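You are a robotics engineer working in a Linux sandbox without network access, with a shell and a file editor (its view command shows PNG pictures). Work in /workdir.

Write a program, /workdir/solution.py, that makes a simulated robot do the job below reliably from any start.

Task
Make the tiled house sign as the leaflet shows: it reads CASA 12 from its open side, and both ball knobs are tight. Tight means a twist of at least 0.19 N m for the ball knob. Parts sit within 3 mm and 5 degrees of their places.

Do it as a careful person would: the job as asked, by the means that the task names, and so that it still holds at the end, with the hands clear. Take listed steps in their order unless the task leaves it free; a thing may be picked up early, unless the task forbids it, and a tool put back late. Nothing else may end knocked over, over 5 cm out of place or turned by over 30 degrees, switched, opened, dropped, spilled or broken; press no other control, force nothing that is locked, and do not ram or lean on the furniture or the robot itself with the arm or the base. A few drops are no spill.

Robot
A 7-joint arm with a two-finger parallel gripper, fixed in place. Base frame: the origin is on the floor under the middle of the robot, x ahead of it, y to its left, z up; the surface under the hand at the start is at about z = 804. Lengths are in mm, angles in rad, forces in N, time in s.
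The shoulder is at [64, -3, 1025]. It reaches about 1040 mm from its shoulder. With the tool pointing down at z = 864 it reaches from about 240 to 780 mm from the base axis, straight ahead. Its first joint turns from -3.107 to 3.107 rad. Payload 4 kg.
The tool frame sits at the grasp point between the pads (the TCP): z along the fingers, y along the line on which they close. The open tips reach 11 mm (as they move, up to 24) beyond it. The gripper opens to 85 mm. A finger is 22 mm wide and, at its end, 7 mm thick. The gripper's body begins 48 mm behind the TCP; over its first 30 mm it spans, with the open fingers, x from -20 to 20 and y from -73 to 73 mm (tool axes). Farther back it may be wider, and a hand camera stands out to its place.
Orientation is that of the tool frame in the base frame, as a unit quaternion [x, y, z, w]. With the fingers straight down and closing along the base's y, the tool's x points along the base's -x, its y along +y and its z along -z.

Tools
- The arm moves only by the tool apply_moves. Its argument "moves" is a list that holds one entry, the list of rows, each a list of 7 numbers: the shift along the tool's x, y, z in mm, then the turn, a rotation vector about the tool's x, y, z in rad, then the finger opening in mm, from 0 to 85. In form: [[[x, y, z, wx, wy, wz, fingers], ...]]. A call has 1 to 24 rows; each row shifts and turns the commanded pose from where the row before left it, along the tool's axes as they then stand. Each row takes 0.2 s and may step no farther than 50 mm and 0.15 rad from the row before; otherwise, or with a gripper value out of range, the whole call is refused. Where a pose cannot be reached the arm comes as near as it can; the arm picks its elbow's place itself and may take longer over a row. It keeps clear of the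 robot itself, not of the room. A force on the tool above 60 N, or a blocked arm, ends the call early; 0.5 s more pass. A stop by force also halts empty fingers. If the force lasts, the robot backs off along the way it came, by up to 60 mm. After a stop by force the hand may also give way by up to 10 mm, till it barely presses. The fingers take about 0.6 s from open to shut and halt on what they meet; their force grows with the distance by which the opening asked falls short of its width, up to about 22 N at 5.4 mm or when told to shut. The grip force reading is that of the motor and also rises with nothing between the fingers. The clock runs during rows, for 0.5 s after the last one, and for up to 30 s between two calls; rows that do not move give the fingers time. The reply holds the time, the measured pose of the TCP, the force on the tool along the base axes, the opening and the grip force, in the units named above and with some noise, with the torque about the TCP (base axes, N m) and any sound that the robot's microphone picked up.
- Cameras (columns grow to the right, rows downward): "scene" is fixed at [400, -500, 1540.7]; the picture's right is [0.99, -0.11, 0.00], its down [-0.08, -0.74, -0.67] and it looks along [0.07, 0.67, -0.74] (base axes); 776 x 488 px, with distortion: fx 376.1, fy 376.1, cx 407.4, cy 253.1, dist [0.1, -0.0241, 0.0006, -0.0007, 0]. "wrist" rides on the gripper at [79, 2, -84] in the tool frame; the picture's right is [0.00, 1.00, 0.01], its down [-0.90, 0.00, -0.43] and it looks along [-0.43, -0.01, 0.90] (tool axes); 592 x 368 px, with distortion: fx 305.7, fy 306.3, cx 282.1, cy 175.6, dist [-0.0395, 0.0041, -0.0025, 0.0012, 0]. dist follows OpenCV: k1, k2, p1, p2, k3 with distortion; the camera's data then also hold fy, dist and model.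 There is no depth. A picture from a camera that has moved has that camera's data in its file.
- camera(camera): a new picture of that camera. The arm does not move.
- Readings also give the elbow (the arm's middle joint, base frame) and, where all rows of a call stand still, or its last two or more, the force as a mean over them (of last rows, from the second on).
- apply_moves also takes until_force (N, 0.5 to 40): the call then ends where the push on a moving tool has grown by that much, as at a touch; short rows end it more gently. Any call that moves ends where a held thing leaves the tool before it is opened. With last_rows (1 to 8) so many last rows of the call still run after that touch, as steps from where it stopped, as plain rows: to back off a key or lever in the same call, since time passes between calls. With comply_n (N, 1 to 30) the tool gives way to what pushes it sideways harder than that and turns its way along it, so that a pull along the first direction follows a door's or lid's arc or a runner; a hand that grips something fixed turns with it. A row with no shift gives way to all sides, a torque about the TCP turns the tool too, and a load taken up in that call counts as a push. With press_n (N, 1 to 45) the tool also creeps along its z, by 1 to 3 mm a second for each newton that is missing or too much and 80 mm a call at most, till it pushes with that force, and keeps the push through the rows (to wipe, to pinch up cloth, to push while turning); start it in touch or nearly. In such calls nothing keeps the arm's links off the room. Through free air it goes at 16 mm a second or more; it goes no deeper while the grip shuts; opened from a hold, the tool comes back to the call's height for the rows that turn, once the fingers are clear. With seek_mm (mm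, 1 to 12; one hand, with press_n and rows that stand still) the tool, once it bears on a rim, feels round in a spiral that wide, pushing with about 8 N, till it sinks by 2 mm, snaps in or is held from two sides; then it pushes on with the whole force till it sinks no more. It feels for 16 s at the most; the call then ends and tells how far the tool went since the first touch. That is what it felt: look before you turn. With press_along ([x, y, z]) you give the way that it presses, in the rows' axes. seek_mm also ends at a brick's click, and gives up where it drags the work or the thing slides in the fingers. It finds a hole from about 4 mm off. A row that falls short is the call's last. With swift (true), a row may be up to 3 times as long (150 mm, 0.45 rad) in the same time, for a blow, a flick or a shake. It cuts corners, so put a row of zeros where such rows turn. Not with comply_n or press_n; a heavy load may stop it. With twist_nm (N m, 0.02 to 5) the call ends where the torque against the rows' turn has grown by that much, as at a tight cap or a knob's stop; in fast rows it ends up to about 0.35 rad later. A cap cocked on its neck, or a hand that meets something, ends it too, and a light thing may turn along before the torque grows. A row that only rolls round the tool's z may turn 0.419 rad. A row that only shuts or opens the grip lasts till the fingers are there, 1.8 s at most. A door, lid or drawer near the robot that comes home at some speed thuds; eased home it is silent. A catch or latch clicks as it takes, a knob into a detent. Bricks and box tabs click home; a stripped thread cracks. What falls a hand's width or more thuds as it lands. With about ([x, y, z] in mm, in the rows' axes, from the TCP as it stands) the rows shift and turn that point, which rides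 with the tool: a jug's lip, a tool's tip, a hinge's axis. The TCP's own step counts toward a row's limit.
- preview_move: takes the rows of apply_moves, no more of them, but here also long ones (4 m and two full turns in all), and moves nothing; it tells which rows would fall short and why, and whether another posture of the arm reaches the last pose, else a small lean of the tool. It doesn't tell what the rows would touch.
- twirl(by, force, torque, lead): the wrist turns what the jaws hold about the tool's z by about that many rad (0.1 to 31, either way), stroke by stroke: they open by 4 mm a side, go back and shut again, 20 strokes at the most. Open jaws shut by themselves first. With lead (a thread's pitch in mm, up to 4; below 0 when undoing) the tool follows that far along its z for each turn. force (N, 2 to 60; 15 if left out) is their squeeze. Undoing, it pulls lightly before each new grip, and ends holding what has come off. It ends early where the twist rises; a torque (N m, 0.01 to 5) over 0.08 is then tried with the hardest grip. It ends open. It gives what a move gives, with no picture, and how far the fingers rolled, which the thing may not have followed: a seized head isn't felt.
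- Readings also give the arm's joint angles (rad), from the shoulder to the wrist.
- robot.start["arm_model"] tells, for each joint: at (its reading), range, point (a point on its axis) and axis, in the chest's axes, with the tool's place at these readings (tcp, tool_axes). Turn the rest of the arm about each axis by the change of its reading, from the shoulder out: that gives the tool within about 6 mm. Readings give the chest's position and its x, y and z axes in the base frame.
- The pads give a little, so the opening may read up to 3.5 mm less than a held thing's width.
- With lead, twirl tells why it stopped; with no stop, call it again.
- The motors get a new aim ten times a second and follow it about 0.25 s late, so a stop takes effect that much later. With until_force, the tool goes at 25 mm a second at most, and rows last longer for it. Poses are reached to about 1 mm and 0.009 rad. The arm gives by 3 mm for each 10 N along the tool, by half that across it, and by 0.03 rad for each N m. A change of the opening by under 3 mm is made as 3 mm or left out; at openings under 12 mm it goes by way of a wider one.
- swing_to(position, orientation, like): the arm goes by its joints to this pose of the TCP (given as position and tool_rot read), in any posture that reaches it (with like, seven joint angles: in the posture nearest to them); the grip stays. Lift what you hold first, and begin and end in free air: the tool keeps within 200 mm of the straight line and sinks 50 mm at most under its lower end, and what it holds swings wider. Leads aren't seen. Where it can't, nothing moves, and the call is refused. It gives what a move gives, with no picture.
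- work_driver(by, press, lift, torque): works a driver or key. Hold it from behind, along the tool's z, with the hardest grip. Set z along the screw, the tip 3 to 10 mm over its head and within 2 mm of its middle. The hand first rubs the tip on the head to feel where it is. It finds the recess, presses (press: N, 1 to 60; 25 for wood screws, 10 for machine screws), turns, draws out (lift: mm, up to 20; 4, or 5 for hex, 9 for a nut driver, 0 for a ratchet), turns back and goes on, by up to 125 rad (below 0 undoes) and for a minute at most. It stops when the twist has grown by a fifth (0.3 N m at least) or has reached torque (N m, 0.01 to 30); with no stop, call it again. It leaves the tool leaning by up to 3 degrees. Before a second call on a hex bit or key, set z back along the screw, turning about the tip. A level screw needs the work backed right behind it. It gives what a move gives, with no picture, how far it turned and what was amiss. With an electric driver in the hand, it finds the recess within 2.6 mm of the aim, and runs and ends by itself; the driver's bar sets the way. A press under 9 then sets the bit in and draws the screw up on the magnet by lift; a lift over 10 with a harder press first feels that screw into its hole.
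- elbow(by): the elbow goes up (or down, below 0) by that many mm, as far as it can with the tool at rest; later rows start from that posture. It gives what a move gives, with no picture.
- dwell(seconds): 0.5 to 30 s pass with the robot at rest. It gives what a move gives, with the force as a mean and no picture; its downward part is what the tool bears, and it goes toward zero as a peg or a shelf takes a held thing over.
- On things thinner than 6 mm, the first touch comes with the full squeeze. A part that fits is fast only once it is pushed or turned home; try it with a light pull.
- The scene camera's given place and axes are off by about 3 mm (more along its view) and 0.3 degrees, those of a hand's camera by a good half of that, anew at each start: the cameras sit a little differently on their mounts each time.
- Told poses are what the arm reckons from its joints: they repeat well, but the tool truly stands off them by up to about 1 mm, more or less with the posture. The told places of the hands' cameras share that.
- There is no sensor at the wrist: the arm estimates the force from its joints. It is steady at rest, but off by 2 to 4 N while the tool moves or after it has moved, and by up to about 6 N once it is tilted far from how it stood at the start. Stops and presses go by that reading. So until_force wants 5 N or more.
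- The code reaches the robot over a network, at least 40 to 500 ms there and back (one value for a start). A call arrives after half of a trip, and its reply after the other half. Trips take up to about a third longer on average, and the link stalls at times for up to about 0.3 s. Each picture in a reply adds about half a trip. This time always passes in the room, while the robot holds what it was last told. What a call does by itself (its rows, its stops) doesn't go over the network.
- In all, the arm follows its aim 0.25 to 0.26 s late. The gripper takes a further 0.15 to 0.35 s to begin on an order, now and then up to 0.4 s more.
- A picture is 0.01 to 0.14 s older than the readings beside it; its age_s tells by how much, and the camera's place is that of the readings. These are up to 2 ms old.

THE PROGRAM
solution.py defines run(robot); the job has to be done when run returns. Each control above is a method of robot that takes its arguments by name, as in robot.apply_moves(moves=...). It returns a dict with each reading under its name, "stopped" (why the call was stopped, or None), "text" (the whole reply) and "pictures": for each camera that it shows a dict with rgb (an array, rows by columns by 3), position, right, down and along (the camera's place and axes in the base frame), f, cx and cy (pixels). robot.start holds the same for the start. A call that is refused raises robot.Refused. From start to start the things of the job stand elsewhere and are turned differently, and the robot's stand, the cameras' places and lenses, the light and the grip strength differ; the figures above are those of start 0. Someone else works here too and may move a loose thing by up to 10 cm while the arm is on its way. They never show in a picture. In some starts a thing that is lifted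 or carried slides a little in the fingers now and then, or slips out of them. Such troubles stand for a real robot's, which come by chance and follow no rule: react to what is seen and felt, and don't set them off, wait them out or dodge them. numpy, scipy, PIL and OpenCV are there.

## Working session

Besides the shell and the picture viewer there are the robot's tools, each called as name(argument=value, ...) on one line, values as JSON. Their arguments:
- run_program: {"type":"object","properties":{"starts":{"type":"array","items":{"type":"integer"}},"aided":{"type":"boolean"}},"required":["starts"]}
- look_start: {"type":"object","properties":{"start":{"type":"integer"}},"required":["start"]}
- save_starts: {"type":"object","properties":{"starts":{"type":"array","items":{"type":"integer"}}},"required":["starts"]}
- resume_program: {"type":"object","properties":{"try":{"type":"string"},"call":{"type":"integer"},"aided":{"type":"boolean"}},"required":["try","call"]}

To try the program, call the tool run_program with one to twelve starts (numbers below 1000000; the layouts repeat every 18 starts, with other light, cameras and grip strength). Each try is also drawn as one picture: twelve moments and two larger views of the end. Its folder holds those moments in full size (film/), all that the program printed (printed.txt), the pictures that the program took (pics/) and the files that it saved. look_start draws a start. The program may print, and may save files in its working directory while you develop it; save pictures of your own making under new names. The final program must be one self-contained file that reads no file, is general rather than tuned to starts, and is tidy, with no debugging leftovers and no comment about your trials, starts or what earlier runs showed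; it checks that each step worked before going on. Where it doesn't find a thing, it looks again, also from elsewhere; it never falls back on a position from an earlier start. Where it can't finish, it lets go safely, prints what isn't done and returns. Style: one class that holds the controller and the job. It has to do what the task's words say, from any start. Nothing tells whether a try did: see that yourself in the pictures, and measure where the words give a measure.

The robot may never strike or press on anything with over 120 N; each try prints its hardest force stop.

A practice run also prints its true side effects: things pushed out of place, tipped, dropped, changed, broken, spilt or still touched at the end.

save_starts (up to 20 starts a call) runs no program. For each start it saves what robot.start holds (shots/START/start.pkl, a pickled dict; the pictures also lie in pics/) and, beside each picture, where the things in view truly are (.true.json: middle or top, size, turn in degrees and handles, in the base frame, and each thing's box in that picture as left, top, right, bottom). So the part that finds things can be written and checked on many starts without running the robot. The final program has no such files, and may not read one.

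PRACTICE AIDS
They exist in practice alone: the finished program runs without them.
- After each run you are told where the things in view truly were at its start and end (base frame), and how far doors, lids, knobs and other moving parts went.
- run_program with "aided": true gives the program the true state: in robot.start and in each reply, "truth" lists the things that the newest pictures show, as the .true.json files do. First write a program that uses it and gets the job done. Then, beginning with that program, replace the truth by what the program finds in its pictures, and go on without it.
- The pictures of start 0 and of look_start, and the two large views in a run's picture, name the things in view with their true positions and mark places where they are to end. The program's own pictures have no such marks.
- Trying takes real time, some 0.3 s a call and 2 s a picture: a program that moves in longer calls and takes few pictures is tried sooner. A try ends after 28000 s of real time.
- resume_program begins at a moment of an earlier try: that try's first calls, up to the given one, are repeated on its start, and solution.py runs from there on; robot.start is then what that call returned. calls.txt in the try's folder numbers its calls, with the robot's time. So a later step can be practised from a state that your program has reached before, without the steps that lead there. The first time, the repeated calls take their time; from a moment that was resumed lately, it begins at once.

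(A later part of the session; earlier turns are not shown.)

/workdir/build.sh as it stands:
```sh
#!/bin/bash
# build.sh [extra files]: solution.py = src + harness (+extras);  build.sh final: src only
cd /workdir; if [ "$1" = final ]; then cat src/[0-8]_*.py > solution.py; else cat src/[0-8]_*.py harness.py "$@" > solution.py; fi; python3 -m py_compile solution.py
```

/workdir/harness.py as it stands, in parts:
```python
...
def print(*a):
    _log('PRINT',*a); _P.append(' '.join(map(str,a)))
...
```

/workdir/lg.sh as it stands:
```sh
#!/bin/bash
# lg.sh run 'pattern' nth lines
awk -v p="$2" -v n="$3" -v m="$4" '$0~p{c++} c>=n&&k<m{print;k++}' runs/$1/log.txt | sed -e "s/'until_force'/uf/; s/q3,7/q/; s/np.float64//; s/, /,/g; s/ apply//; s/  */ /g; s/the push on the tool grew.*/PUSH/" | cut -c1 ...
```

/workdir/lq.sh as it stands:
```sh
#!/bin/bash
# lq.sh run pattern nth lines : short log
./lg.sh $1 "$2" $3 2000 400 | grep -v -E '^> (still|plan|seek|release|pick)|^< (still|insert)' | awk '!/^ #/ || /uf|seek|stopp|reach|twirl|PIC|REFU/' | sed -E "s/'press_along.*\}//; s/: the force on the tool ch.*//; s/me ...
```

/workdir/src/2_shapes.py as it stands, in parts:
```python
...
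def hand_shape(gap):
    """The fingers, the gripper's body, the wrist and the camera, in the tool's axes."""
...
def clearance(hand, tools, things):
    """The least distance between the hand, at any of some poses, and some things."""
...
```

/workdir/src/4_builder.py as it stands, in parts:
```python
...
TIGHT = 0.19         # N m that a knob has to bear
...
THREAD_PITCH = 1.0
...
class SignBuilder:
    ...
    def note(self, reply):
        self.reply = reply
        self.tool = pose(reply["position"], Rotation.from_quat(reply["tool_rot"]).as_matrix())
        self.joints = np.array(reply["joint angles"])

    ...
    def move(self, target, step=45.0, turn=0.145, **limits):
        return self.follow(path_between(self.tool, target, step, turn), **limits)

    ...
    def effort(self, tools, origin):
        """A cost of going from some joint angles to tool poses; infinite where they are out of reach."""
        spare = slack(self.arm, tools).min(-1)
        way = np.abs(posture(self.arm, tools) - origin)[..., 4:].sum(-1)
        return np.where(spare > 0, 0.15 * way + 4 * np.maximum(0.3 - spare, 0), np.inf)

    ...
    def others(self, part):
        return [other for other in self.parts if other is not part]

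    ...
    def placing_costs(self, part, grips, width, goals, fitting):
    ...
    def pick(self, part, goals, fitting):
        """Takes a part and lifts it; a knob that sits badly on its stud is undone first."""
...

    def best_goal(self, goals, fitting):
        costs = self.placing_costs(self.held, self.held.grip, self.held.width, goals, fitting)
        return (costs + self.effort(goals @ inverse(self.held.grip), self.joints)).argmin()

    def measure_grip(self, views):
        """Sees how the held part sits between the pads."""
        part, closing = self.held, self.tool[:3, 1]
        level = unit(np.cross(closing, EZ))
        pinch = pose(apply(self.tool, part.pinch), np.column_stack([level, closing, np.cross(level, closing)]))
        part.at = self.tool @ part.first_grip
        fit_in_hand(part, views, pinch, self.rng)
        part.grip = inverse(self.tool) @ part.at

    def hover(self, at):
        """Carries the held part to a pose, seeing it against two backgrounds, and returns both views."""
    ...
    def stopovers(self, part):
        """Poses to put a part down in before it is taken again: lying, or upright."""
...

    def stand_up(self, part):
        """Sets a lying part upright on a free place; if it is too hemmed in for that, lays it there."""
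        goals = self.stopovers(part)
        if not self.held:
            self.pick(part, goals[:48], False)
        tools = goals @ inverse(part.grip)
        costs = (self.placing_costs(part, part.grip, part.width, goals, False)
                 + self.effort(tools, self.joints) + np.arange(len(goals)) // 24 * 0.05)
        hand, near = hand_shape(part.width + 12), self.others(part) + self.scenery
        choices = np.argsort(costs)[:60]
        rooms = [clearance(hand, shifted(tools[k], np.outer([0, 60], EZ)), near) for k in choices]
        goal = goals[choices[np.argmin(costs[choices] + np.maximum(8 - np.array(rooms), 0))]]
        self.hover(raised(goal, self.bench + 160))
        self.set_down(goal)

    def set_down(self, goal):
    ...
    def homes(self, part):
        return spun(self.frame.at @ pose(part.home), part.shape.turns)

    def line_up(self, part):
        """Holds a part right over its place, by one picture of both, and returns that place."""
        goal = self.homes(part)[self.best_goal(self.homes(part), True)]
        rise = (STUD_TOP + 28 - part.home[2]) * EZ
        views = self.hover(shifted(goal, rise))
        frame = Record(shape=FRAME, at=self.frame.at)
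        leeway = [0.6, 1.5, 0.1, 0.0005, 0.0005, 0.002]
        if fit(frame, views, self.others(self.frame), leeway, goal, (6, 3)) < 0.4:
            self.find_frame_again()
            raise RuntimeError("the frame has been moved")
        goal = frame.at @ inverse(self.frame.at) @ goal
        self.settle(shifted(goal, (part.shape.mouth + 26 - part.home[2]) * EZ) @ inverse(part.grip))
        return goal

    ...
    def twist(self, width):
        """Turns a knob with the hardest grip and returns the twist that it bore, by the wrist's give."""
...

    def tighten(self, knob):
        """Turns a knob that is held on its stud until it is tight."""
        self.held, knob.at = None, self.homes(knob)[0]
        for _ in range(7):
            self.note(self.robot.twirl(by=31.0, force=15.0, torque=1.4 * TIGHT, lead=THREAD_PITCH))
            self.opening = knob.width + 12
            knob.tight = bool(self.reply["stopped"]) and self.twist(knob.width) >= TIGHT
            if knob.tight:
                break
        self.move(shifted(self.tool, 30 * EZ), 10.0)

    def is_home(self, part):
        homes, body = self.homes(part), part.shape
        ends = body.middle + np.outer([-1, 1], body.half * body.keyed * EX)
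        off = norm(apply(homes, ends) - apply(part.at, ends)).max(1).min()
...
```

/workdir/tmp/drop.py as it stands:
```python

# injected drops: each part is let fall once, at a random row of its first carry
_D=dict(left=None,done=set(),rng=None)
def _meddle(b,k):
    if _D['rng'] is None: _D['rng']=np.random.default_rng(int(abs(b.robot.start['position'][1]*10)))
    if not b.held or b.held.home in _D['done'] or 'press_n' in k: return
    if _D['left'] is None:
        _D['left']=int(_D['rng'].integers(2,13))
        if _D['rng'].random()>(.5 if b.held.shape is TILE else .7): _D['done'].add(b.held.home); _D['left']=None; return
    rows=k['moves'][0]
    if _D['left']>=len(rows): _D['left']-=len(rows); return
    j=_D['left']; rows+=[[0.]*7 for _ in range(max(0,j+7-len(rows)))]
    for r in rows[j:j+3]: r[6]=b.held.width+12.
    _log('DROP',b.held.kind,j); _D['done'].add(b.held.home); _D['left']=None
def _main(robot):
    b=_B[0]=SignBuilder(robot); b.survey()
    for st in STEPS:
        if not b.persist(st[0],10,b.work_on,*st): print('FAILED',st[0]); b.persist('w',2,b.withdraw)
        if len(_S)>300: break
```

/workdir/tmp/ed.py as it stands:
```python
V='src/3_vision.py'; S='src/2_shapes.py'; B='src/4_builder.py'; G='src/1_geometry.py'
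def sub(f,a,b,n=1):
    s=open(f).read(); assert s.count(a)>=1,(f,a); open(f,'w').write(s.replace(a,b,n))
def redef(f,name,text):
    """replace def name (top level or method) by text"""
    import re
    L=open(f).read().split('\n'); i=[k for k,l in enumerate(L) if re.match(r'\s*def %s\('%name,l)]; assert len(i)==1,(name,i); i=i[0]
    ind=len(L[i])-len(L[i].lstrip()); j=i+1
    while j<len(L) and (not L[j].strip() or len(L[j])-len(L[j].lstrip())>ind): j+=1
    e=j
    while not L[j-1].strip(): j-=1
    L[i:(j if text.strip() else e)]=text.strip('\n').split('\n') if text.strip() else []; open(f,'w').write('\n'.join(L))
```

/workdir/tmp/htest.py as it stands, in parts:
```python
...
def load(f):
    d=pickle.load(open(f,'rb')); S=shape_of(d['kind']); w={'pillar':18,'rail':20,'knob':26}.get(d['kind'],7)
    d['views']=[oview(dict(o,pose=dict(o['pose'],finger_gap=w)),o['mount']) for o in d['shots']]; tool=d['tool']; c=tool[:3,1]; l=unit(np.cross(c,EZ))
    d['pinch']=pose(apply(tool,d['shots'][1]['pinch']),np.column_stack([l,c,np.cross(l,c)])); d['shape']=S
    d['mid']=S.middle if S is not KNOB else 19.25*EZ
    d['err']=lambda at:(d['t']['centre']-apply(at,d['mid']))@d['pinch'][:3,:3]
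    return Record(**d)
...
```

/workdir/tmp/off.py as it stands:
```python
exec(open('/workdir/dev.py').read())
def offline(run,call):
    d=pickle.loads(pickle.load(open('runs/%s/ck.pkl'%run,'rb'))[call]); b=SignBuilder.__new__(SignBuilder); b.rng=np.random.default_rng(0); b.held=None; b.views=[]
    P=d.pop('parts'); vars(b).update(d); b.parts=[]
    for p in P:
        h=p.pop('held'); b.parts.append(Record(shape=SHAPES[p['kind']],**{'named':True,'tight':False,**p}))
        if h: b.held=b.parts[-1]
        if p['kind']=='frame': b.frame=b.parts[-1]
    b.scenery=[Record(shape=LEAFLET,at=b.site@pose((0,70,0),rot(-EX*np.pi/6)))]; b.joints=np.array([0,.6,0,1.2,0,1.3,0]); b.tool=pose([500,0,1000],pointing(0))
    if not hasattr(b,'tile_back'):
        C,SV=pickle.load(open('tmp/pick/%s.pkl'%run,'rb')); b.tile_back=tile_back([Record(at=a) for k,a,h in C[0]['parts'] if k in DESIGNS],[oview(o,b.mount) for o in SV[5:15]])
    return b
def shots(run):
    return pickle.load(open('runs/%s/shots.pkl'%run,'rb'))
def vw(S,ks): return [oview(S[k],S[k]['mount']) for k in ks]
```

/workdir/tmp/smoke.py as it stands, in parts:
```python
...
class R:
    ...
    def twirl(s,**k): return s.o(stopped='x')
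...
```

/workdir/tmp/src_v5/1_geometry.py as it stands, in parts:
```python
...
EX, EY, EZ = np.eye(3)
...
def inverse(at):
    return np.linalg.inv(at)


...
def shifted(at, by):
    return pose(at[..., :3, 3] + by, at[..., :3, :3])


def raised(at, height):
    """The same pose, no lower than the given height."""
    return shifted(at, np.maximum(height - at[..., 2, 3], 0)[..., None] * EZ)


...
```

run_program(starts=[12,14,15,18,27,24], aided=true)

```text
start 12: the program ran to its end; ended at 1418 s after 681 calls; force stops 0; side effects: none; picture: runs/026_start12/film.png
truly, at the start (base frame, mm): sign frame middle [516.0, -104.0, 860.0], turned -96.0 degrees; letter s tile middle [449.0, -492.0, 855.0], turned 83.0 degrees; lemon tile middle [410.0, -355.0, 855.0], turned -95.0 degrees; number one tile middle [486.0, -363.0, 855.0], turned 80.0 degrees; letter a tile middle [521.0, 285.0, 855.0], turned 81.0 degrees; flower tile middle [486.0, -430.0, 855.0], turned 94.0 degrees; pillar middle [385.0, 320.0, 856.0], turned -176.0 degrees; letter a tile middle [456.0, 277.0, 855.0], turned 81.0 degrees; number two tile middle [547.0, 327.0, 855.0], turned -99.0 degrees; lemon tile middle [448.0, 350.0, 855.0], turned -109.0 degrees; letter c tile middle [504.0, 211.0, 855.0], turned -85.0 degrees; pillar middle [320.0, -355.0, 856.0], turned -44.0 degrees; top rail middle [383.0, -91.0, 849.0], turned -96.0 degrees; ball knob middle [332.0, 369.0, 822.0], turned 148.0 degrees; ball knob middle [426.0, -410.0, 830.0], turned -140.0 degrees; rail rest middle [383.0, -91.0, 819.0], turned -96.0 degrees
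truly, at the end (base frame, mm): sign frame middle [516.0, -107.0, 860.0], turned -96.0 degrees; letter s tile middle [520.0, -68.0, 853.0], turned -96.0 degrees; lemon tile middle [499.0, -262.0, 853.0], turned -96.0 degrees; number one tile middle [508.0, -184.0, 853.0], turned -96.0 degrees; letter a tile middle [525.0, -29.0, 853.0], turned -96.0 degrees; flower tile middle [512.0, -146.0, 853.0], turned -96.0 degrees; pillar middle [538.0, 88.0, 854.0], turned 145.0 degrees; letter a tile middle [516.0, -107.0, 853.0], turned -97.0 degrees; number two tile middle [503.0, -223.0, 853.0], turned -96.0 degrees; lemon tile middle [534.0, 49.0, 853.0], turned -96.0 degrees; letter c tile middle [529.0, 10.0, 853.0], turned -96.0 degrees; pillar middle [494.0, -302.0, 854.0], turned 106.0 degrees; top rail middle [516.0, -107.0, 913.0], turned -96.0 degrees; ball knob middle [538.0, 88.0, 916.0], turned 19.0 degrees; ball knob middle [494.0, -302.0, 916.0], turned -132.0 degrees; right tile rack middle [388.0, -423.0, 825.0], turned -96.0 degrees
The sign is finished. x1

start 14: the program ran to its end; ended at 1451 s after 661 calls; force stops 0; side effects: none; picture: runs/026_start14/film.png
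truly, at the start (base frame, mm): sign frame middle [532.0, -64.0, 844.0], turned -91.0 degrees; letter s tile middle [499.0, -421.0, 839.0], turned -90.0 degrees; lemon tile middle [542.0, 282.0, 839.0], turned 85.0 degrees; number one tile middle [412.0, -332.0, 839.0], turned -106.0 degrees; letter a tile middle [425.0, 413.0, 839.0], turned 96.0 degrees; flower tile middle [528.0, -463.0, 839.0], turned -84.0 degrees; pillar middle [347.0, 358.0, 840.0], turned -135.0 degrees; letter a tile middle [544.0, 336.0, 839.0], turned 110.0 degrees; number two tile middle [495.0, -354.0, 839.0], turned -109.0 degrees; lemon tile middle [520.0, 408.0, 839.0], turned 95.0 degrees; letter c tile middle [429.0, 355.0, 839.0], turned 87.0 degrees; pillar middle [345.0, -359.0, 840.0], turned -83.0 degrees; top rail middle [370.0, -66.0, 833.0], turned 95.0 degrees; ball knob middle [467.0, 228.0, 807.0], turned 127.0 degrees; ball knob middle [352.0, -485.0, 815.0], turned 79.0 degrees; rail rest middle [385.0, -71.0, 803.0], turned -89.0 degrees
truly, at the end (base frame, mm): sign frame middle [532.0, -67.0, 844.0], turned -91.0 degrees; letter s tile middle [533.0, -29.0, 837.0], turned -91.0 degrees; lemon tile middle [536.0, 89.0, 837.0], turned -91.0 degrees; number one tile middle [531.0, -145.0, 837.0], turned -91.0 degrees; letter a tile middle [532.0, -67.0, 837.0], turned -91.0 degrees; flower tile middle [532.0, -106.0, 837.0], turned -91.0 degrees; pillar middle [537.0, 128.0, 838.0], turned -180.0 degrees; letter a tile middle [534.0, 11.0, 837.0], turned -91.0 degrees; number two tile middle [530.0, -184.0, 837.0], turned -91.0 degrees; lemon tile middle [529.0, -224.0, 837.0], turned -91.0 degrees; letter c tile middle [535.0, 50.0, 837.0], turned -91.0 degrees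; pillar middle [528.0, -264.0, 838.0], turned 60.0 degrees; top rail middle [532.0, -68.0, 897.0], turned 88.0 degrees; ball knob middle [537.0, 129.0, 900.0], turned -33.0 degrees; ball knob middle [528.0, -263.0, 900.0], turned -47.0 degrees; right tile rack middle [432.0, -399.0, 809.0], turned -93.0 degrees
truly, parts that move: calculator seven key slides from 0 (shut) to 2 (open) mm: -0 at the start, -0 to -0 on the way, -0 at the end
The sign is finished. x1

start 15: the program ran to its end; ended at 1497 s after 658 calls; force stops 0; side effects: none; picture: runs/026_start15/film.png
truly, at the start (base frame, mm): sign frame middle [543.0, 83.0, 840.0], turned -88.0 degrees; letter s tile middle [544.0, -244.0, 836.0], turned 87.0 degrees; lemon tile middle [427.0, -202.0, 836.0], turned 88.0 degrees; number one tile middle [526.0, 429.0, 836.0], turned -102.0 degrees; letter a tile middle [456.0, 508.0, 836.0], turned 94.0 degrees; flower tile middle [437.0, 444.0, 836.0], turned 74.0 degrees; pillar middle [411.0, 484.0, 836.0], turned 168.0 degrees; letter a tile middle [521.0, 350.0, 836.0], turned -102.0 degrees; number two tile middle [523.0, -312.0, 836.0], turned 99.0 degrees; lemon tile middle [549.0, 479.0, 836.0], turned 78.0 degrees; letter c tile middle [522.0, -179.0, 836.0], turned 97.0 degrees; pillar middle [370.0, -250.0, 836.0], turned -29.0 degrees; top rail middle [407.0, 59.0, 829.0], turned 79.0 degrees; ball knob middle [352.0, 322.0, 803.0], turned 39.0 degrees; ball knob middle [478.0, -173.0, 811.0], turned 52.0 degrees; left tile rack middle [457.0, 431.0, 805.0], turned -102.0 degrees
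truly, at the end (base frame, mm): sign frame middle [543.0, 83.0, 840.0], turned -88.0 degrees; letter s tile middle [541.0, 122.0, 834.0], turned -88.0 degrees; lemon tile middle [550.0, -73.0, 834.0], turned -88.0 degrees; number one tile middle [546.0, 5.0, 834.0], turned -88.0 degrees; letter a tile middle [543.0, 83.0, 834.0], turned -88.0 degrees; flower tile middle [544.0, 44.0, 834.0], turned -88.0 degrees; pillar middle [535.0, 279.0, 834.0], turned 176.0 degrees; letter a tile middle [539.0, 161.0, 834.0], turned -88.0 degrees; number two tile middle [548.0, -34.0, 834.0], turned -88.0 degrees; letter c tile middle [538.0, 200.0, 834.0], turned -88.0 degrees; pillar middle [551.0, -113.0, 834.0], turned 120.0 degrees; top rail middle [543.0, 83.0, 894.0], turned 92.0 degrees; ball knob middle [535.0, 279.0, 897.0], turned -103.0 degrees; ball knob middle [551.0, -113.0, 897.0], turned -155.0 degrees; sign leaflet middle [709.0, 66.0, 923.0], turned -92.0 degrees; right tile rack middle [451.0, -255.0, 805.0], turned -83.0 degrees
truly, parts that move: calculator seven key slides from 0 (shut) to 2 (open) mm: -0 at the start, -0 to -0 on the way, -0 at the end
The sign is finished. x1

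start 18: the program ran to its end; ended at 1286 s after 631 calls; force stops 0; side effects: none; picture: runs/026_start18/film.png
truly, at the start (base frame, mm): sign frame middle [596.0, 167.0, 854.0], turned -83.0 degrees; letter s tile middle [443.0, 562.0, 850.0], turned 113.0 degrees; lemon tile middle [593.0, -281.0, 850.0], turned -80.0 degrees; number one tile middle [569.0, -159.0, 850.0], turned -80.0 degrees; letter a tile middle [614.0, -233.0, 850.0], turned -85.0 degrees; flower tile middle [519.0, 510.0, 850.0], turned -81.0 degrees; pillar middle [333.0, 508.0, 850.0], turned -15.0 degrees; letter a tile middle [413.0, 511.0, 850.0], turned 104.0 degrees; number two tile middle [483.0, 566.0, 850.0], turned -99.0 degrees; lemon tile middle [495.0, 439.0, 850.0], turned 96.0 degrees; letter c tile middle [499.0, -178.0, 850.0], turned 107.0 degrees; pillar middle [443.0, -210.0, 850.0], turned -154.0 degrees; top rail middle [416.0, 124.0, 839.0], turned 96.0 degrees; ball knob middle [402.0, 425.0, 825.0], turned 51.0 degrees; ball knob middle [432.0, -171.0, 825.0], turned -72.0 degrees; left tile rack middle [428.0, 501.0, 819.0], turned -84.0 degrees
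truly, at the end (base frame, mm): sign frame middle [596.0, 168.0, 854.0], turned -83.0 degrees; letter s tile middle [591.0, 207.0, 848.0], turned -83.0 degrees; lemon tile middle [615.0, 13.0, 848.0], turned -83.0 degrees; number one tile middle [605.0, 90.0, 848.0], turned -83.0 degrees; letter a tile middle [596.0, 168.0, 848.0], turned -83.0 degrees; flower tile middle [601.0, 129.0, 848.0], turned -83.0 degrees; pillar middle [572.0, 363.0, 848.0], turned -75.0 degrees; letter a tile middle [587.0, 245.0, 848.0], turned -83.0 degrees; number two tile middle [610.0, 52.0, 848.0], turned -83.0 degrees; lemon tile middle [577.0, 323.0, 848.0], turned -83.0 degrees; letter c tile middle [581.0, 284.0, 848.0], turned -83.0 degrees; pillar middle [620.0, -27.0, 848.0], turned 109.0 degrees; top rail middle [595.0, 168.0, 908.0], turned 97.0 degrees; ball knob middle [572.0, 362.0, 911.0], turned -52.0 degrees; ball knob middle [620.0, -27.0, 911.0], turned -150.0 degrees; sign leaflet middle [759.0, 146.0, 937.0], turned -84.0 degrees
The sign is finished. x1

start 27: the program ran to its end; ended at 1346 s after 651 calls; force stops 0; side effects: none; picture: runs/026_start27/film.png
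truly, at the start (base frame, mm): sign frame middle [605.0, 122.0, 858.0], turned -83.0 degrees; letter s tile middle [475.0, 465.0, 853.0], turned -70.0 degrees; lemon tile middle [617.0, -240.0, 853.0], turned -81.0 degrees; number one tile middle [631.0, -295.0, 853.0], turned -94.0 degrees; letter a tile middle [544.0, 428.0, 853.0], turned 125.0 degrees; flower tile middle [626.0, -153.0, 853.0], turned -105.0 degrees; pillar middle [363.0, 444.0, 854.0], turned -161.0 degrees; letter a tile middle [546.0, -158.0, 853.0], turned 80.0 degrees; number two tile middle [541.0, 483.0, 853.0], turned -69.0 degrees; lemon tile middle [459.0, 515.0, 853.0], turned -75.0 degrees; letter c tile middle [503.0, 535.0, 853.0], turned 114.0 degrees; pillar middle [480.0, -162.0, 854.0], turned 174.0 degrees; top rail middle [466.0, 106.0, 843.0], turned 108.0 degrees; ball knob middle [517.0, 593.0, 822.0], turned 176.0 degrees; ball knob middle [443.0, -190.0, 822.0], turned -116.0 degrees; rail rest middle [483.0, 88.0, 817.0], turned -59.0 degrees
truly, at the end (base frame, mm): sign frame middle [606.0, 123.0, 858.0], turned -83.0 degrees; letter s tile middle [601.0, 162.0, 851.0], turned -83.0 degrees; lemon tile middle [625.0, -32.0, 851.0], turned -83.0 degrees; number one tile middle [615.0, 46.0, 851.0], turned -83.0 degrees; letter a tile middle [596.0, 201.0, 851.0], turned -83.0 degrees; flower tile middle [610.0, 84.0, 851.0], turned -83.0 degrees; pillar middle [582.0, 318.0, 852.0], turned -97.0 degrees; letter a tile middle [606.0, 123.0, 851.0], turned -83.0 degrees; number two tile middle [620.0, 6.0, 851.0], turned -83.0 degrees; lemon tile middle [587.0, 278.0, 851.0], turned -83.0 degrees; letter c tile middle [591.0, 238.0, 851.0], turned -83.0 degrees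; pillar middle [629.0, -72.0, 852.0], turned -30.0 degrees; top rail middle [606.0, 122.0, 911.0], turned 97.0 degrees; ball knob middle [582.0, 317.0, 914.0], turned 96.0 degrees; ball knob middle [629.0, -72.0, 914.0], turned -21.0 degrees; sign leaflet middle [755.0, 128.0, 940.0], turned -83.0 degrees
The sign is finished. x1

start 24: the program ran to its end; ended at 1860 s after 743 calls; force stops 0; side effects: none; picture: runs/026_start24/film.png
truly, at the start (base frame, mm): sign frame middle [701.0, 59.0, 856.0], turned -87.0 degrees; letter s tile middle [649.0, 419.0, 852.0], turned -83.0 degrees; lemon tile middle [553.0, 424.0, 852.0], turned -70.0 degrees; number one tile middle [639.0, 354.0, 852.0], turned 92.0 degrees; letter a tile middle [641.0, 484.0, 852.0], turned -83.0 degrees; flower tile middle [700.0, -357.0, 852.0], turned 93.0 degrees; pillar middle [472.0, 459.0, 853.0], turned -147.0 degrees; letter a tile middle [672.0, -238.0, 852.0], turned 78.0 degrees; number two tile middle [596.0, -230.0, 852.0], turned -74.0 degrees; lemon tile middle [697.0, -291.0, 852.0], turned 93.0 degrees; letter c tile middle [562.0, 474.0, 852.0], turned 97.0 degrees; pillar middle [520.0, -260.0, 853.0], turned -77.0 degrees; top rail middle [584.0, 72.0, 844.0], turned -84.0 degrees; ball knob middle [524.0, 269.0, 818.0], turned 143.0 degrees; ball knob middle [738.0, -180.0, 819.0], turned 152.0 degrees; left tile rack middle [570.0, 409.0, 821.0], turned -83.0 degrees
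truly, at the end (base frame, mm): sign frame middle [701.0, 59.0, 856.0], turned -87.0 degrees; letter s tile middle [699.0, 98.0, 850.0], turned -87.0 degrees; lemon tile middle [694.0, 216.0, 850.0], turned -87.0 degrees; number one tile middle [705.0, -18.0, 850.0], turned -87.0 degrees; letter a tile middle [697.0, 137.0, 850.0], turned -87.0 degrees; flower tile middle [703.0, 21.0, 850.0], turned -87.0 degrees; pillar middle [692.0, 256.0, 851.0], turned -44.0 degrees; letter a tile middle [701.0, 60.0, 850.0], turned -87.0 degrees; number two tile middle [706.0, -58.0, 850.0], turned -87.0 degrees; lemon tile middle [708.0, -97.0, 850.0], turned -87.0 degrees; letter c tile middle [695.0, 176.0, 850.0], turned -87.0 degrees; pillar middle [710.0, -137.0, 851.0], turned 54.0 degrees; top rail middle [701.0, 60.0, 910.0], turned -87.0 degrees; ball knob middle [692.0, 255.0, 913.0], turned 140.0 degrees; ball knob middle [710.0, -136.0, 913.0], turned -34.0 degrees; sign leaflet middle [861.0, 67.0, 939.0], turned -87.0 degrees
The sign is finished. x1
```

```bash
cd /workdir && cp -r src tmp/src_v6; grep -E "twirl|< twist" runs/025_start4/log.txt | sed -E "s/\{[^}]*\}//" | cut -c1-260 | head -12; cat > tmp/fm.py <<'E'
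import pickle,glob,sys,numpy as np,re
for run in sorted(glob.glob('runs/'+sys.argv[1])):
    S=pickle.load(open(run+'/shots.pkl','rb')); last=None; out=[]; step={}; cur='survey'
    for l in open(run+'/log.txt'):
        if l.startswith('> work_on'): cur=l.split()[2]
        if ' PIC ' in l: step[int(l.split()[2])]=cur
    for k,o in enumerate(S):
        for t in o['truth'] or []:
            if t['name']=='sign frame':
                c=np.array(t['centre'][:2]+[t['yaw']])
                if last is None: last=c
                if np.abs(c-last).max()>1: out.append((k,step[k],(c-last).tolist())); last=c
    print(run,*out)
E
python3 tmp/fm.py '02[56]_*'; python3 tmp/mv.py '026_*'
```

```text
  #496 912.1 twirl   [580.5, 350.4, 932.0] F [-0.6, -1.2, -0.8] Mz -0.03 gap 38.1 q3,7 0.56 -2.803 mean force: [-0.52, -1.09, -1.27] fingers rolled: 15.533 strokes: 6
  #497 984.7 twirl   [580.3, 350.4, 930.5] F [1.7, -1.4, -0.9] Mz -0.01 gap 38.1 q3,7 0.527 -2.815 mean force: [1.67, -1.33, -0.85] fingers rolled: 15.708 strokes: 6
  #498 1034.8 twirl   [580.3, 351.0, 929.8] F [1.3, -0.5, -0.5] Mz -0.03 gap 38.1 q3,7 -0.023 -0.466 mean force: [1.12, -0.57, -0.68] fingers rolled: 6.51 strokes: 5 stopped: the twist at the wrist rose to the torque asked for
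< twist 0.0s 0.06666666666666674
  #514 1068.8 twirl   [580.3, 351.0, 929.8] F [1.0, -1.5, -1.3] Mz 0.02 gap 38.1 q3,7 0.014 -0.616 mean force: [1.0, -1.58, -1.29] fingers rolled: 0.035 strokes: 2 stopped: the twist at the wrist rose to the torque asked for
< twist 0.0s 0.06666666666666674
  #530 1102.6 twirl   [580.5, 351.0, 929.6] F [0.8, -0.4, -0.4] Mz 0.07 gap 38.1 q3,7 0.024 -0.654 mean force: [0.88, -0.37, -0.44] fingers rolled: 0.035 strokes: 2 stopped: the twist at the wrist rose to the torque asked for
< twist 0.0s 0.0
  #546 1136.3 twirl   [580.1, 350.9, 929.5] F [0.1, -1.0, -0.6] Mz 0.09 gap 38.1 q3,7 0.028 -0.67 mean force: [0.15, -0.95, -0.54] fingers rolled: 0.017 strokes: 2 stopped: the twist at the wrist rose to the torque asked for
< twist 0.0s 0.0
  #562 1170.3 twirl   [580.0, 351.0, 929.4] F [1.2, -2.2, -0.7] Mz -0.02 gap 38.1 q3,7 0.03 -0.672 mean force: [1.26, -2.24, -0.68] fingers rolled: 0.0 strokes: 2 stopped: the twist at the wrist rose to the torque asked for
< twist 0.0s 0.06666666666666674
runs/025_start10
runs/025_start11
runs/025_start4
runs/025_start6
runs/025_start7
runs/025_start8
runs/026_start12 (69, 'pillar', [0.0, -3.0, 0.0])
runs/026_start14 (69, 'pillar', [0.0, -3.0, 0.0])
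runs/026_start15
runs/026_start18
runs/026_start24
runs/026_start27
runs/026_start12
runs/026_start14
   pillar [([347, 358, 840], -1), ([345, -359, 840], -1), ([528, -264, 838], 73)]
runs/026_start15
runs/026_start18
runs/026_start24
   ball knob [([524, 269, 818], -1), ([738, -180, 819], -1), ([557, -153, 819], 122)]
runs/026_start27
```

```bash
cd /workdir && awk '/#530 /{f=1} f&&n++<10' runs/025_start4/log.txt | sed -E "s/\{[^}]*\}//; s/mean force.*//" | cut -c1-140;  awk '/#578 /{f=1} f&&n++<16' runs/025_start4/log.txt | sed -E "s/\{[^}]*\}//; s/mean force[^]]*\]//" | cut -c1-170; ./lq.sh 026_start12 'insert pillar' 1 16 220
```

```text
  #530 1102.6 twirl   [580.5, 351.0, 929.6] F [0.8, -0.4, -0.4] Mz 0.07 gap 38.1 q3,7 0.024 -0.654 
> twist  call 530
  #531 1104.3 apply 2  [580.5, 351.0, 929.6] F [0.4, -0.7, 0.9] Mz -0.09 gap 25.2 q3,7 0.024 -0.656 
  #532 1106.8 apply 9  [580.5, 350.9, 929.5] F [0.4, -1.0, 0.2] Mz 0.27 gap 24.8 q3,7 0.131 -1.105
  #534 1109.7 apply 2  [580.5, 350.9, 929.5] F [0.8, -0.6, -0.7] Mz 0.04 gap 37.7 q3,7 0.131 -1.108 
  #535 1111.4 apply 4  [580.5, 350.8, 929.6] F [2.3, 0.2, 0.4] Mz 0.04 gap 37.7 q3,7 0.024 -0.654
  #536 1113.0 apply 2  [580.4, 351.0, 929.4] F [1.9, 0.8, 1.1] Mz -0.02 gap 25.2 q3,7 0.024 -0.656 
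  #537 1114.2 apply 2  [580.3, 351.0, 929.4] F [1.3, 0.0, 1.3] Mz 0.49 gap 25.5 q3,7 0.047 -0.752
  #539 1117.0 apply 2  [580.3, 351.0, 929.4] F [1.1, -0.1, 1.4] Mz 0.04 gap 38.1 q3,7 0.049 -0.759 
  #540 1118.0 apply 1  [580.1, 351.3, 929.3] F [-0.1, -0.4, -1.1] Mz -0.02 gap 38.1 q3,7 0.023 -0.651
  #578 1194.8 apply 3  [579.7, 350.6, 958.7] F [1.4, 0.0, -0.9] Mz 0.0 gap 38.1 q3,7 0.03 -0.674
> work_on knob (-196.0, 0, 87.5) call 578
> find knob call 578
  #579 1196.5 apply 1  [579.9, 351.1, 965.8] F [1.6, -1.1, -1.7] Mz -0.02 gap 85.1 q3,7 0.03 -0.674
  #580 1197.6 apply 1  [565.0, 354.8, 980.1] F [0.7, -2.2, -2.4] Mz 0.01 gap 85.1 q3,7 0.009 -0.604
  #582 PIC 92
  #583 1204.3 apply 20  [573.5, 349.4, 994.8] F [0.3, -0.8, -1.5] Mz -0.11 gap 85.1 q3,7 -0.452 1.749
  #585 PIC 93
> still_there knob  call 585
    fit knob 0.65 [-0.29 -0.01 -0.05] [ 17.4 -17.4   1.1]
< still_there 0.0s True
< find 0.5s True [581.07 350.85 889.57] tilt 1.4 in frame [-196.42    0.2    87.45]
> plan_grasp knob   call 585
< plan_grasp 0.4s (np.float64(0.6), 16, 'tilt', 1)
  #586 1208.2 apply 3  [580.1, 350.2, 967.1] F [2.2, -0.6, -1.5] Mz -0.03 gap 42.5 q3,7 -0.463 1.607
  #587 1209.3 apply 1  [581.2, 350.4, 960.2] F [1.6, -0.5, -1.3] Mz 0.04 gap 42.5 q3,7 -0.463 1.606
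> insert pillar call 339
p62 p63  fit pillar 0.77 [0. 0.38 0. ] [-5. 0. 0.]
 hand pillar 0.77 [0.5 0.38 0.14] [-5. 1.8 0. ] foot [0.4 0.07 0.14]
 fit frame 0.84 [ 0.52 -0.17 -0.03] [ 0. -0.5 0.3]
 #348 565.0 5 {uf: 6.0} [494.4,-299.2,986.4] F [-0.5,1.3,0.5] gap 17.5 q -0.408 -0.295
 #349 568.4 14 {uf: 6.0} [494.6,-299.4,965.2] F [0.4,0.6,-1.3] gap 17.5 q -0.401 -0.3
 #350 572.2 16 {uf: 6.0} [493.9,-299.2,889.7] F [0.1,1.4,-0.3] gap 17.5 q -0.367 -0.325
> work_on pillar (196.0,0,6.0) call 352
> find pillar call 352
p64  fit pillar 0.75 [-0.41 0.36 0.01] [-0. -0. 0.]
< find 0.2s True [ 493.52 -299.03 815.86] tilt 0.0 in frame [196.24 -0.47 5.98]
> work_on pillar (-196.0,0,6.0) call 356
> find pillar call 356
p65  fit pillar 0.67 [ 0.26 -0.01 -0.05] [ 0.1 0. -0.2]
< find 0.2s True [385.34 320.02 818.08] tilt 0.0 in frame [-406.45 -178.48 8.2 ]
< plan_grasp 0.4s ((0.6),16,'tilt',0)
```

```bash
cd /workdir && cat > tmp/t7.py <<'E'
import glob,re,numpy as np
A=[];N=[]
for f in sorted(glob.glob('runs/02[2456]_*/log.txt')):
    L=open(f).read(); o=[]
    for seg in L.split('> twist')[1:]:
        body,rest=seg.split('< twist',1); v=float(rest.split()[1]); M=np.array(re.findall(r'Mz (\S+)',body),float); Q=np.array(re.findall(r'q3,7 \S+ (\S+)',body),float)
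        if len(M)!=12: continue
        M=M.reshape(3,4); Q=Q.reshape(3,4); o.append('%.2f/%.2f/%.2f'%(v,np.median(Q[:,1]-Q[:,2])/.03,np.mean(M[:,1]-M[:,2]))); N.append(np.mean(M[:,3]-M[:,2]))
    print(f[5:-8],*o)
print(np.mean(N),np.std(N))
E
python3 tmp/t7.py; grep -h -o -i -E "sound.*|heard.*|microph.*" runs/02[2456]_*/log.txt | cut -c1-60 | sort | uniq -c; ./lq.sh 026_start12 'insert pillar' 2 16 320;  ./lq.sh 026_start14 'insert pillar' 2 13 320
```

```text
022_start1 0.00/0.10/0.29 0.27/0.40/0.29 0.30/0.43/0.34
022_start13
022_start2 0.30/0.37/0.22 0.23/0.37/0.27
022_start3 0.23/0.33/0.33 0.23/0.30/0.20
022_start5 0.30/0.47/0.23 0.23/0.43/0.35
022_start6
024_start0
024_start13 0.30/0.37/0.23 0.23/0.33/0.25
024_start16 0.23/0.40/0.31 0.27/0.33/0.23
024_start17 0.17/0.33/0.27 0.17/0.33/0.29 0.13/0.23/0.28 0.30/0.40/0.29 0.00/0.23/0.32 0.30/0.43/0.31
024_start6
024_start9
025_start10 0.23/0.37/0.26 0.23/0.33/0.25
025_start11 0.07/0.10/0.23 0.23/0.33/0.20 0.00/0.10/0.19 0.00/0.13/0.21 0.23/0.27/0.25
025_start4 0.07/0.17/0.19 0.07/0.23/0.32 0.00/0.23/0.37 0.00/0.17/0.33 0.07/0.23/0.33 0.27/0.33/0.38 0.27/0.40/0.30
025_start6
025_start7 0.07/0.13/0.13 0.23/0.33/0.35 0.13/0.23/0.36 0.27/0.40/0.29
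025_start8 0.30/0.40/0.22 0.13/0.23/0.31 0.23/0.33/0.19
026_start12 0.07/0.13/0.25 0.23/0.37/0.28 0.13/0.23/0.22 0.23/0.33/0.24
026_start14 0.27/0.40/0.28 0.00/0.13/0.29 0.23/0.33/0.31
026_start15 0.07/0.17/0.27 0.00/0.10/0.27 0.17/0.27/0.28 0.23/0.40/0.20 0.27/0.33/0.32
026_start18 0.20/0.30/0.26 0.00/0.10/0.23 0.30/0.33/0.23
026_start24 0.00/0.07/0.19 0.30/0.40/0.25 0.00/0.13/0.21 0.27/0.33/0.21
026_start27 0.00/0.10/0.12 0.23/0.43/0.33 0.23/0.40/0.29
-0.0075806451612903235 0.05079712038108352
      1 heard: thud
> insert pillar call 369
p67 p68  fit pillar 0.76 [0. 0.06 0. ] [-6. -0. 0.]
 hand pillar 0.76 [0.18 0.06 0.2 ] [-6. 0.4 0. ] foot [ 0.16 -0.31 0.2 ]
 fit frame 0.81 [ 0.02 -0.11 0.02] [ 0.2 -0.2 -0.4]
 #378 607.9 5 {uf: 6.0} [538.8,90.4,985.3] F [-2.6,0.6,0.9] gap 18.2 q 0.11 0.091
 #379 611.3 14 {uf: 6.0} [538.5,91.0,965.1] F [-1.6,0.8,-0.2] gap 18.2 q 0.106 0.091
 #380 615.1 16 {uf: 6.0} [538.8,90.6,888.3] F [-0.4,3.0,1.6] gap 18.2 q 0.096 0.099
> work_on pillar (-196.0,0,6.0) call 382
> find pillar call 382
p69  fit pillar 0.70 [-0.43 -3.39 -0.01] [0. 0. 0.1]
< find 0.3s True [538.15 87.15 815.89] tilt 0.0 in frame [-192.51 -0.13 6.01]
< plan_grasp 1.6s ((0.8),16,'tilt',0)
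p70  fit pillar 0.71 [ 0.15 -0.3 0.02] [0.1 0.1 0.1]
 fit pillar 0.70 [0.05 0.21 0.19] [0.1 0.1 0.1]
 #393 631.7 8 {uf: 6.0} [538.2,87.1,888.6] F [-0.4,0.9,1.1] gap 33.7 q -0.117 0.862
 #395 634.7 5 {uf: 18.0} [538.2,87.1,912.2] F [-1.9,0.8,-1.8] gap 17.5 q -0.122 0.866
> insert pillar call 370
p67 p68  fit pillar 0.86 [ 0. 0.04 -0. ] [-7.8 0. -0. ]
 hand pillar 0.86 [-0. 0.04 0.26] [-7.8 -2.9 -0. ] foot [ 0.18 -0.44 0.27]
 fit frame 0.84 [-0.19 -0.09 0.01] [0.2 0.1 0.9]
 #379 650.9 5 {uf: 6.0} [536.6,132.4,970.5] F [2.1,0.5,1.7] gap 17.9 q 0.112 0.007
 #380 654.6 15 {uf: 6.0} [536.8,132.5,949.4] F [1.4,0.6,0.7] gap 17.9 q 0.108 0.009
 #381 659.3 16 {uf: 6.0} [537.1,132.3,872.9] F [0.3,2.5,3.7] gap 17.9 q 0.096 0.017
> work_on pillar (-196.0,0,6.0) call 383
> find pillar call 383
p69  fit pillar 0.71 [-0.21 -3.71 0.03] [ 0. -0. 0.1]
< find 0.3s True [536.87 128.64 800.42] tilt 0.0 in frame [-192.49 -0.15 6.04]
< plan_grasp 2.0s ((0.8),16,'tilt',0)
p70  fit pillar 0.64 [ 0.72 -0.04 0.01] [0. 0.1 0.1]
```

```bash
cd /workdir && python3 - <<'E'
exec(open('tmp/ed.py').read())
redef(B,'best_goal','''
    def best_goal(self, goals, fitting):
        """The pose for the held part that the arm reaches best, with room for the fingers to open."""
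        part = self.held
        tools = goals @ inverse(part.grip)
        costs = (self.placing_costs(part, part.grip, part.width, goals, fitting)
                 + self.effort(tools, self.joints) + np.arange(len(goals)) // 24 * 0.05)
        hand, near = hand_shape(part.width + 12), self.others(part) + self.scenery
        choices = np.argsort(costs)[:60]
        rooms = [clearance(hand, shifted(tools[k], np.outer([0, 60], EZ)), near) for k in choices]
        return goals[choices[np.argmin(costs[choices] + np.maximum(8 - np.array(rooms), 0))]]
''')
redef(B,'stand_up','''
    def stand_up(self, part):
        """Sets a lying part upright on a free place; if it is too hemmed in for that, lays it there."""
        goals = self.stopovers(part)
        if not self.held:
            self.pick(part, goals[:48], False)
        goal = self.best_goal(goals, False)
        self.hover(raised(goal, self.bench + 160))
        self.set_down(goal)
''')
sub(B,"goal = self.homes(part)[self.best_goal(self.homes(part), True)]","goal = self.best_goal(self.homes(part), True)")
redef(B,'tighten','''
    def tighten(self, knob):
        """Turns a knob that is held on its stud until it is tight; an early stop raises the torque asked."""
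        self.held, knob.at, checks = None, self.homes(knob)[0], 0
        for _ in range(8):
            torque = TIGHT * (1.4 + 0.25 * min(checks, 3))
            self.note(self.robot.twirl(by=31.0, force=15.0, torque=torque, lead=THREAD_PITCH))
            self.opening = knob.width + 12
            checks += bool(checks or self.reply["stopped"])
            knob.tight = checks > 0 and self.twist(knob.width) >= TIGHT
            if knob.tight:
                break
        self.move(shifted(self.tool, 30 * EZ), 10.0)
''')
E
cat > tmp/t5.py <<'E'
exec(open('/workdir/tmp/off.py').read())
for run in ('026_start12','026_start24','026_start18'):
  ck=pickle.load(open('runs/%s/ck.pkl'%run,'rb')); b=offline(run,max(ck)); b.parts=[p for p in b.parts if p.kind not in('rail','knob')]
  for p in b.parts:
    if p.kind=='pillar':
        b.held=p; t=time.time(); T=b.best_goal(b.homes(p),True)@inverse(p.grip); print(run,(inverse(b.frame.at)@T)[:3,0],clearance(hand_shape(30),T,b.others(p)).round(1),clearance(hand_shape(18),T,b.others(p)).round(1),round(time.time()-t,1))
E
python3 tmp/t5.py; ./build.sh tmp/drop.py && python3 tmp/smoke.py 6 job
```

```text
026_start12 [0.98 0.17 0.  ] 8.7 5.5 0.2
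026_start12 [-1.    0.09 -0.  ] 9.4 5.8 0.2
026_start24 [ 1.   -0.    0.09] 11.1 6.0 0.2
026_start24 [-0.98  0.17  0.09] 8.3 5.7 0.2
026_start18 [0.99 0.09 0.09] 9.8 5.6 0.2
026_start18 [-1.   -0.   -0.01] 10.4 5.7 0.2
knob: the part slipped out of the finger x1
```

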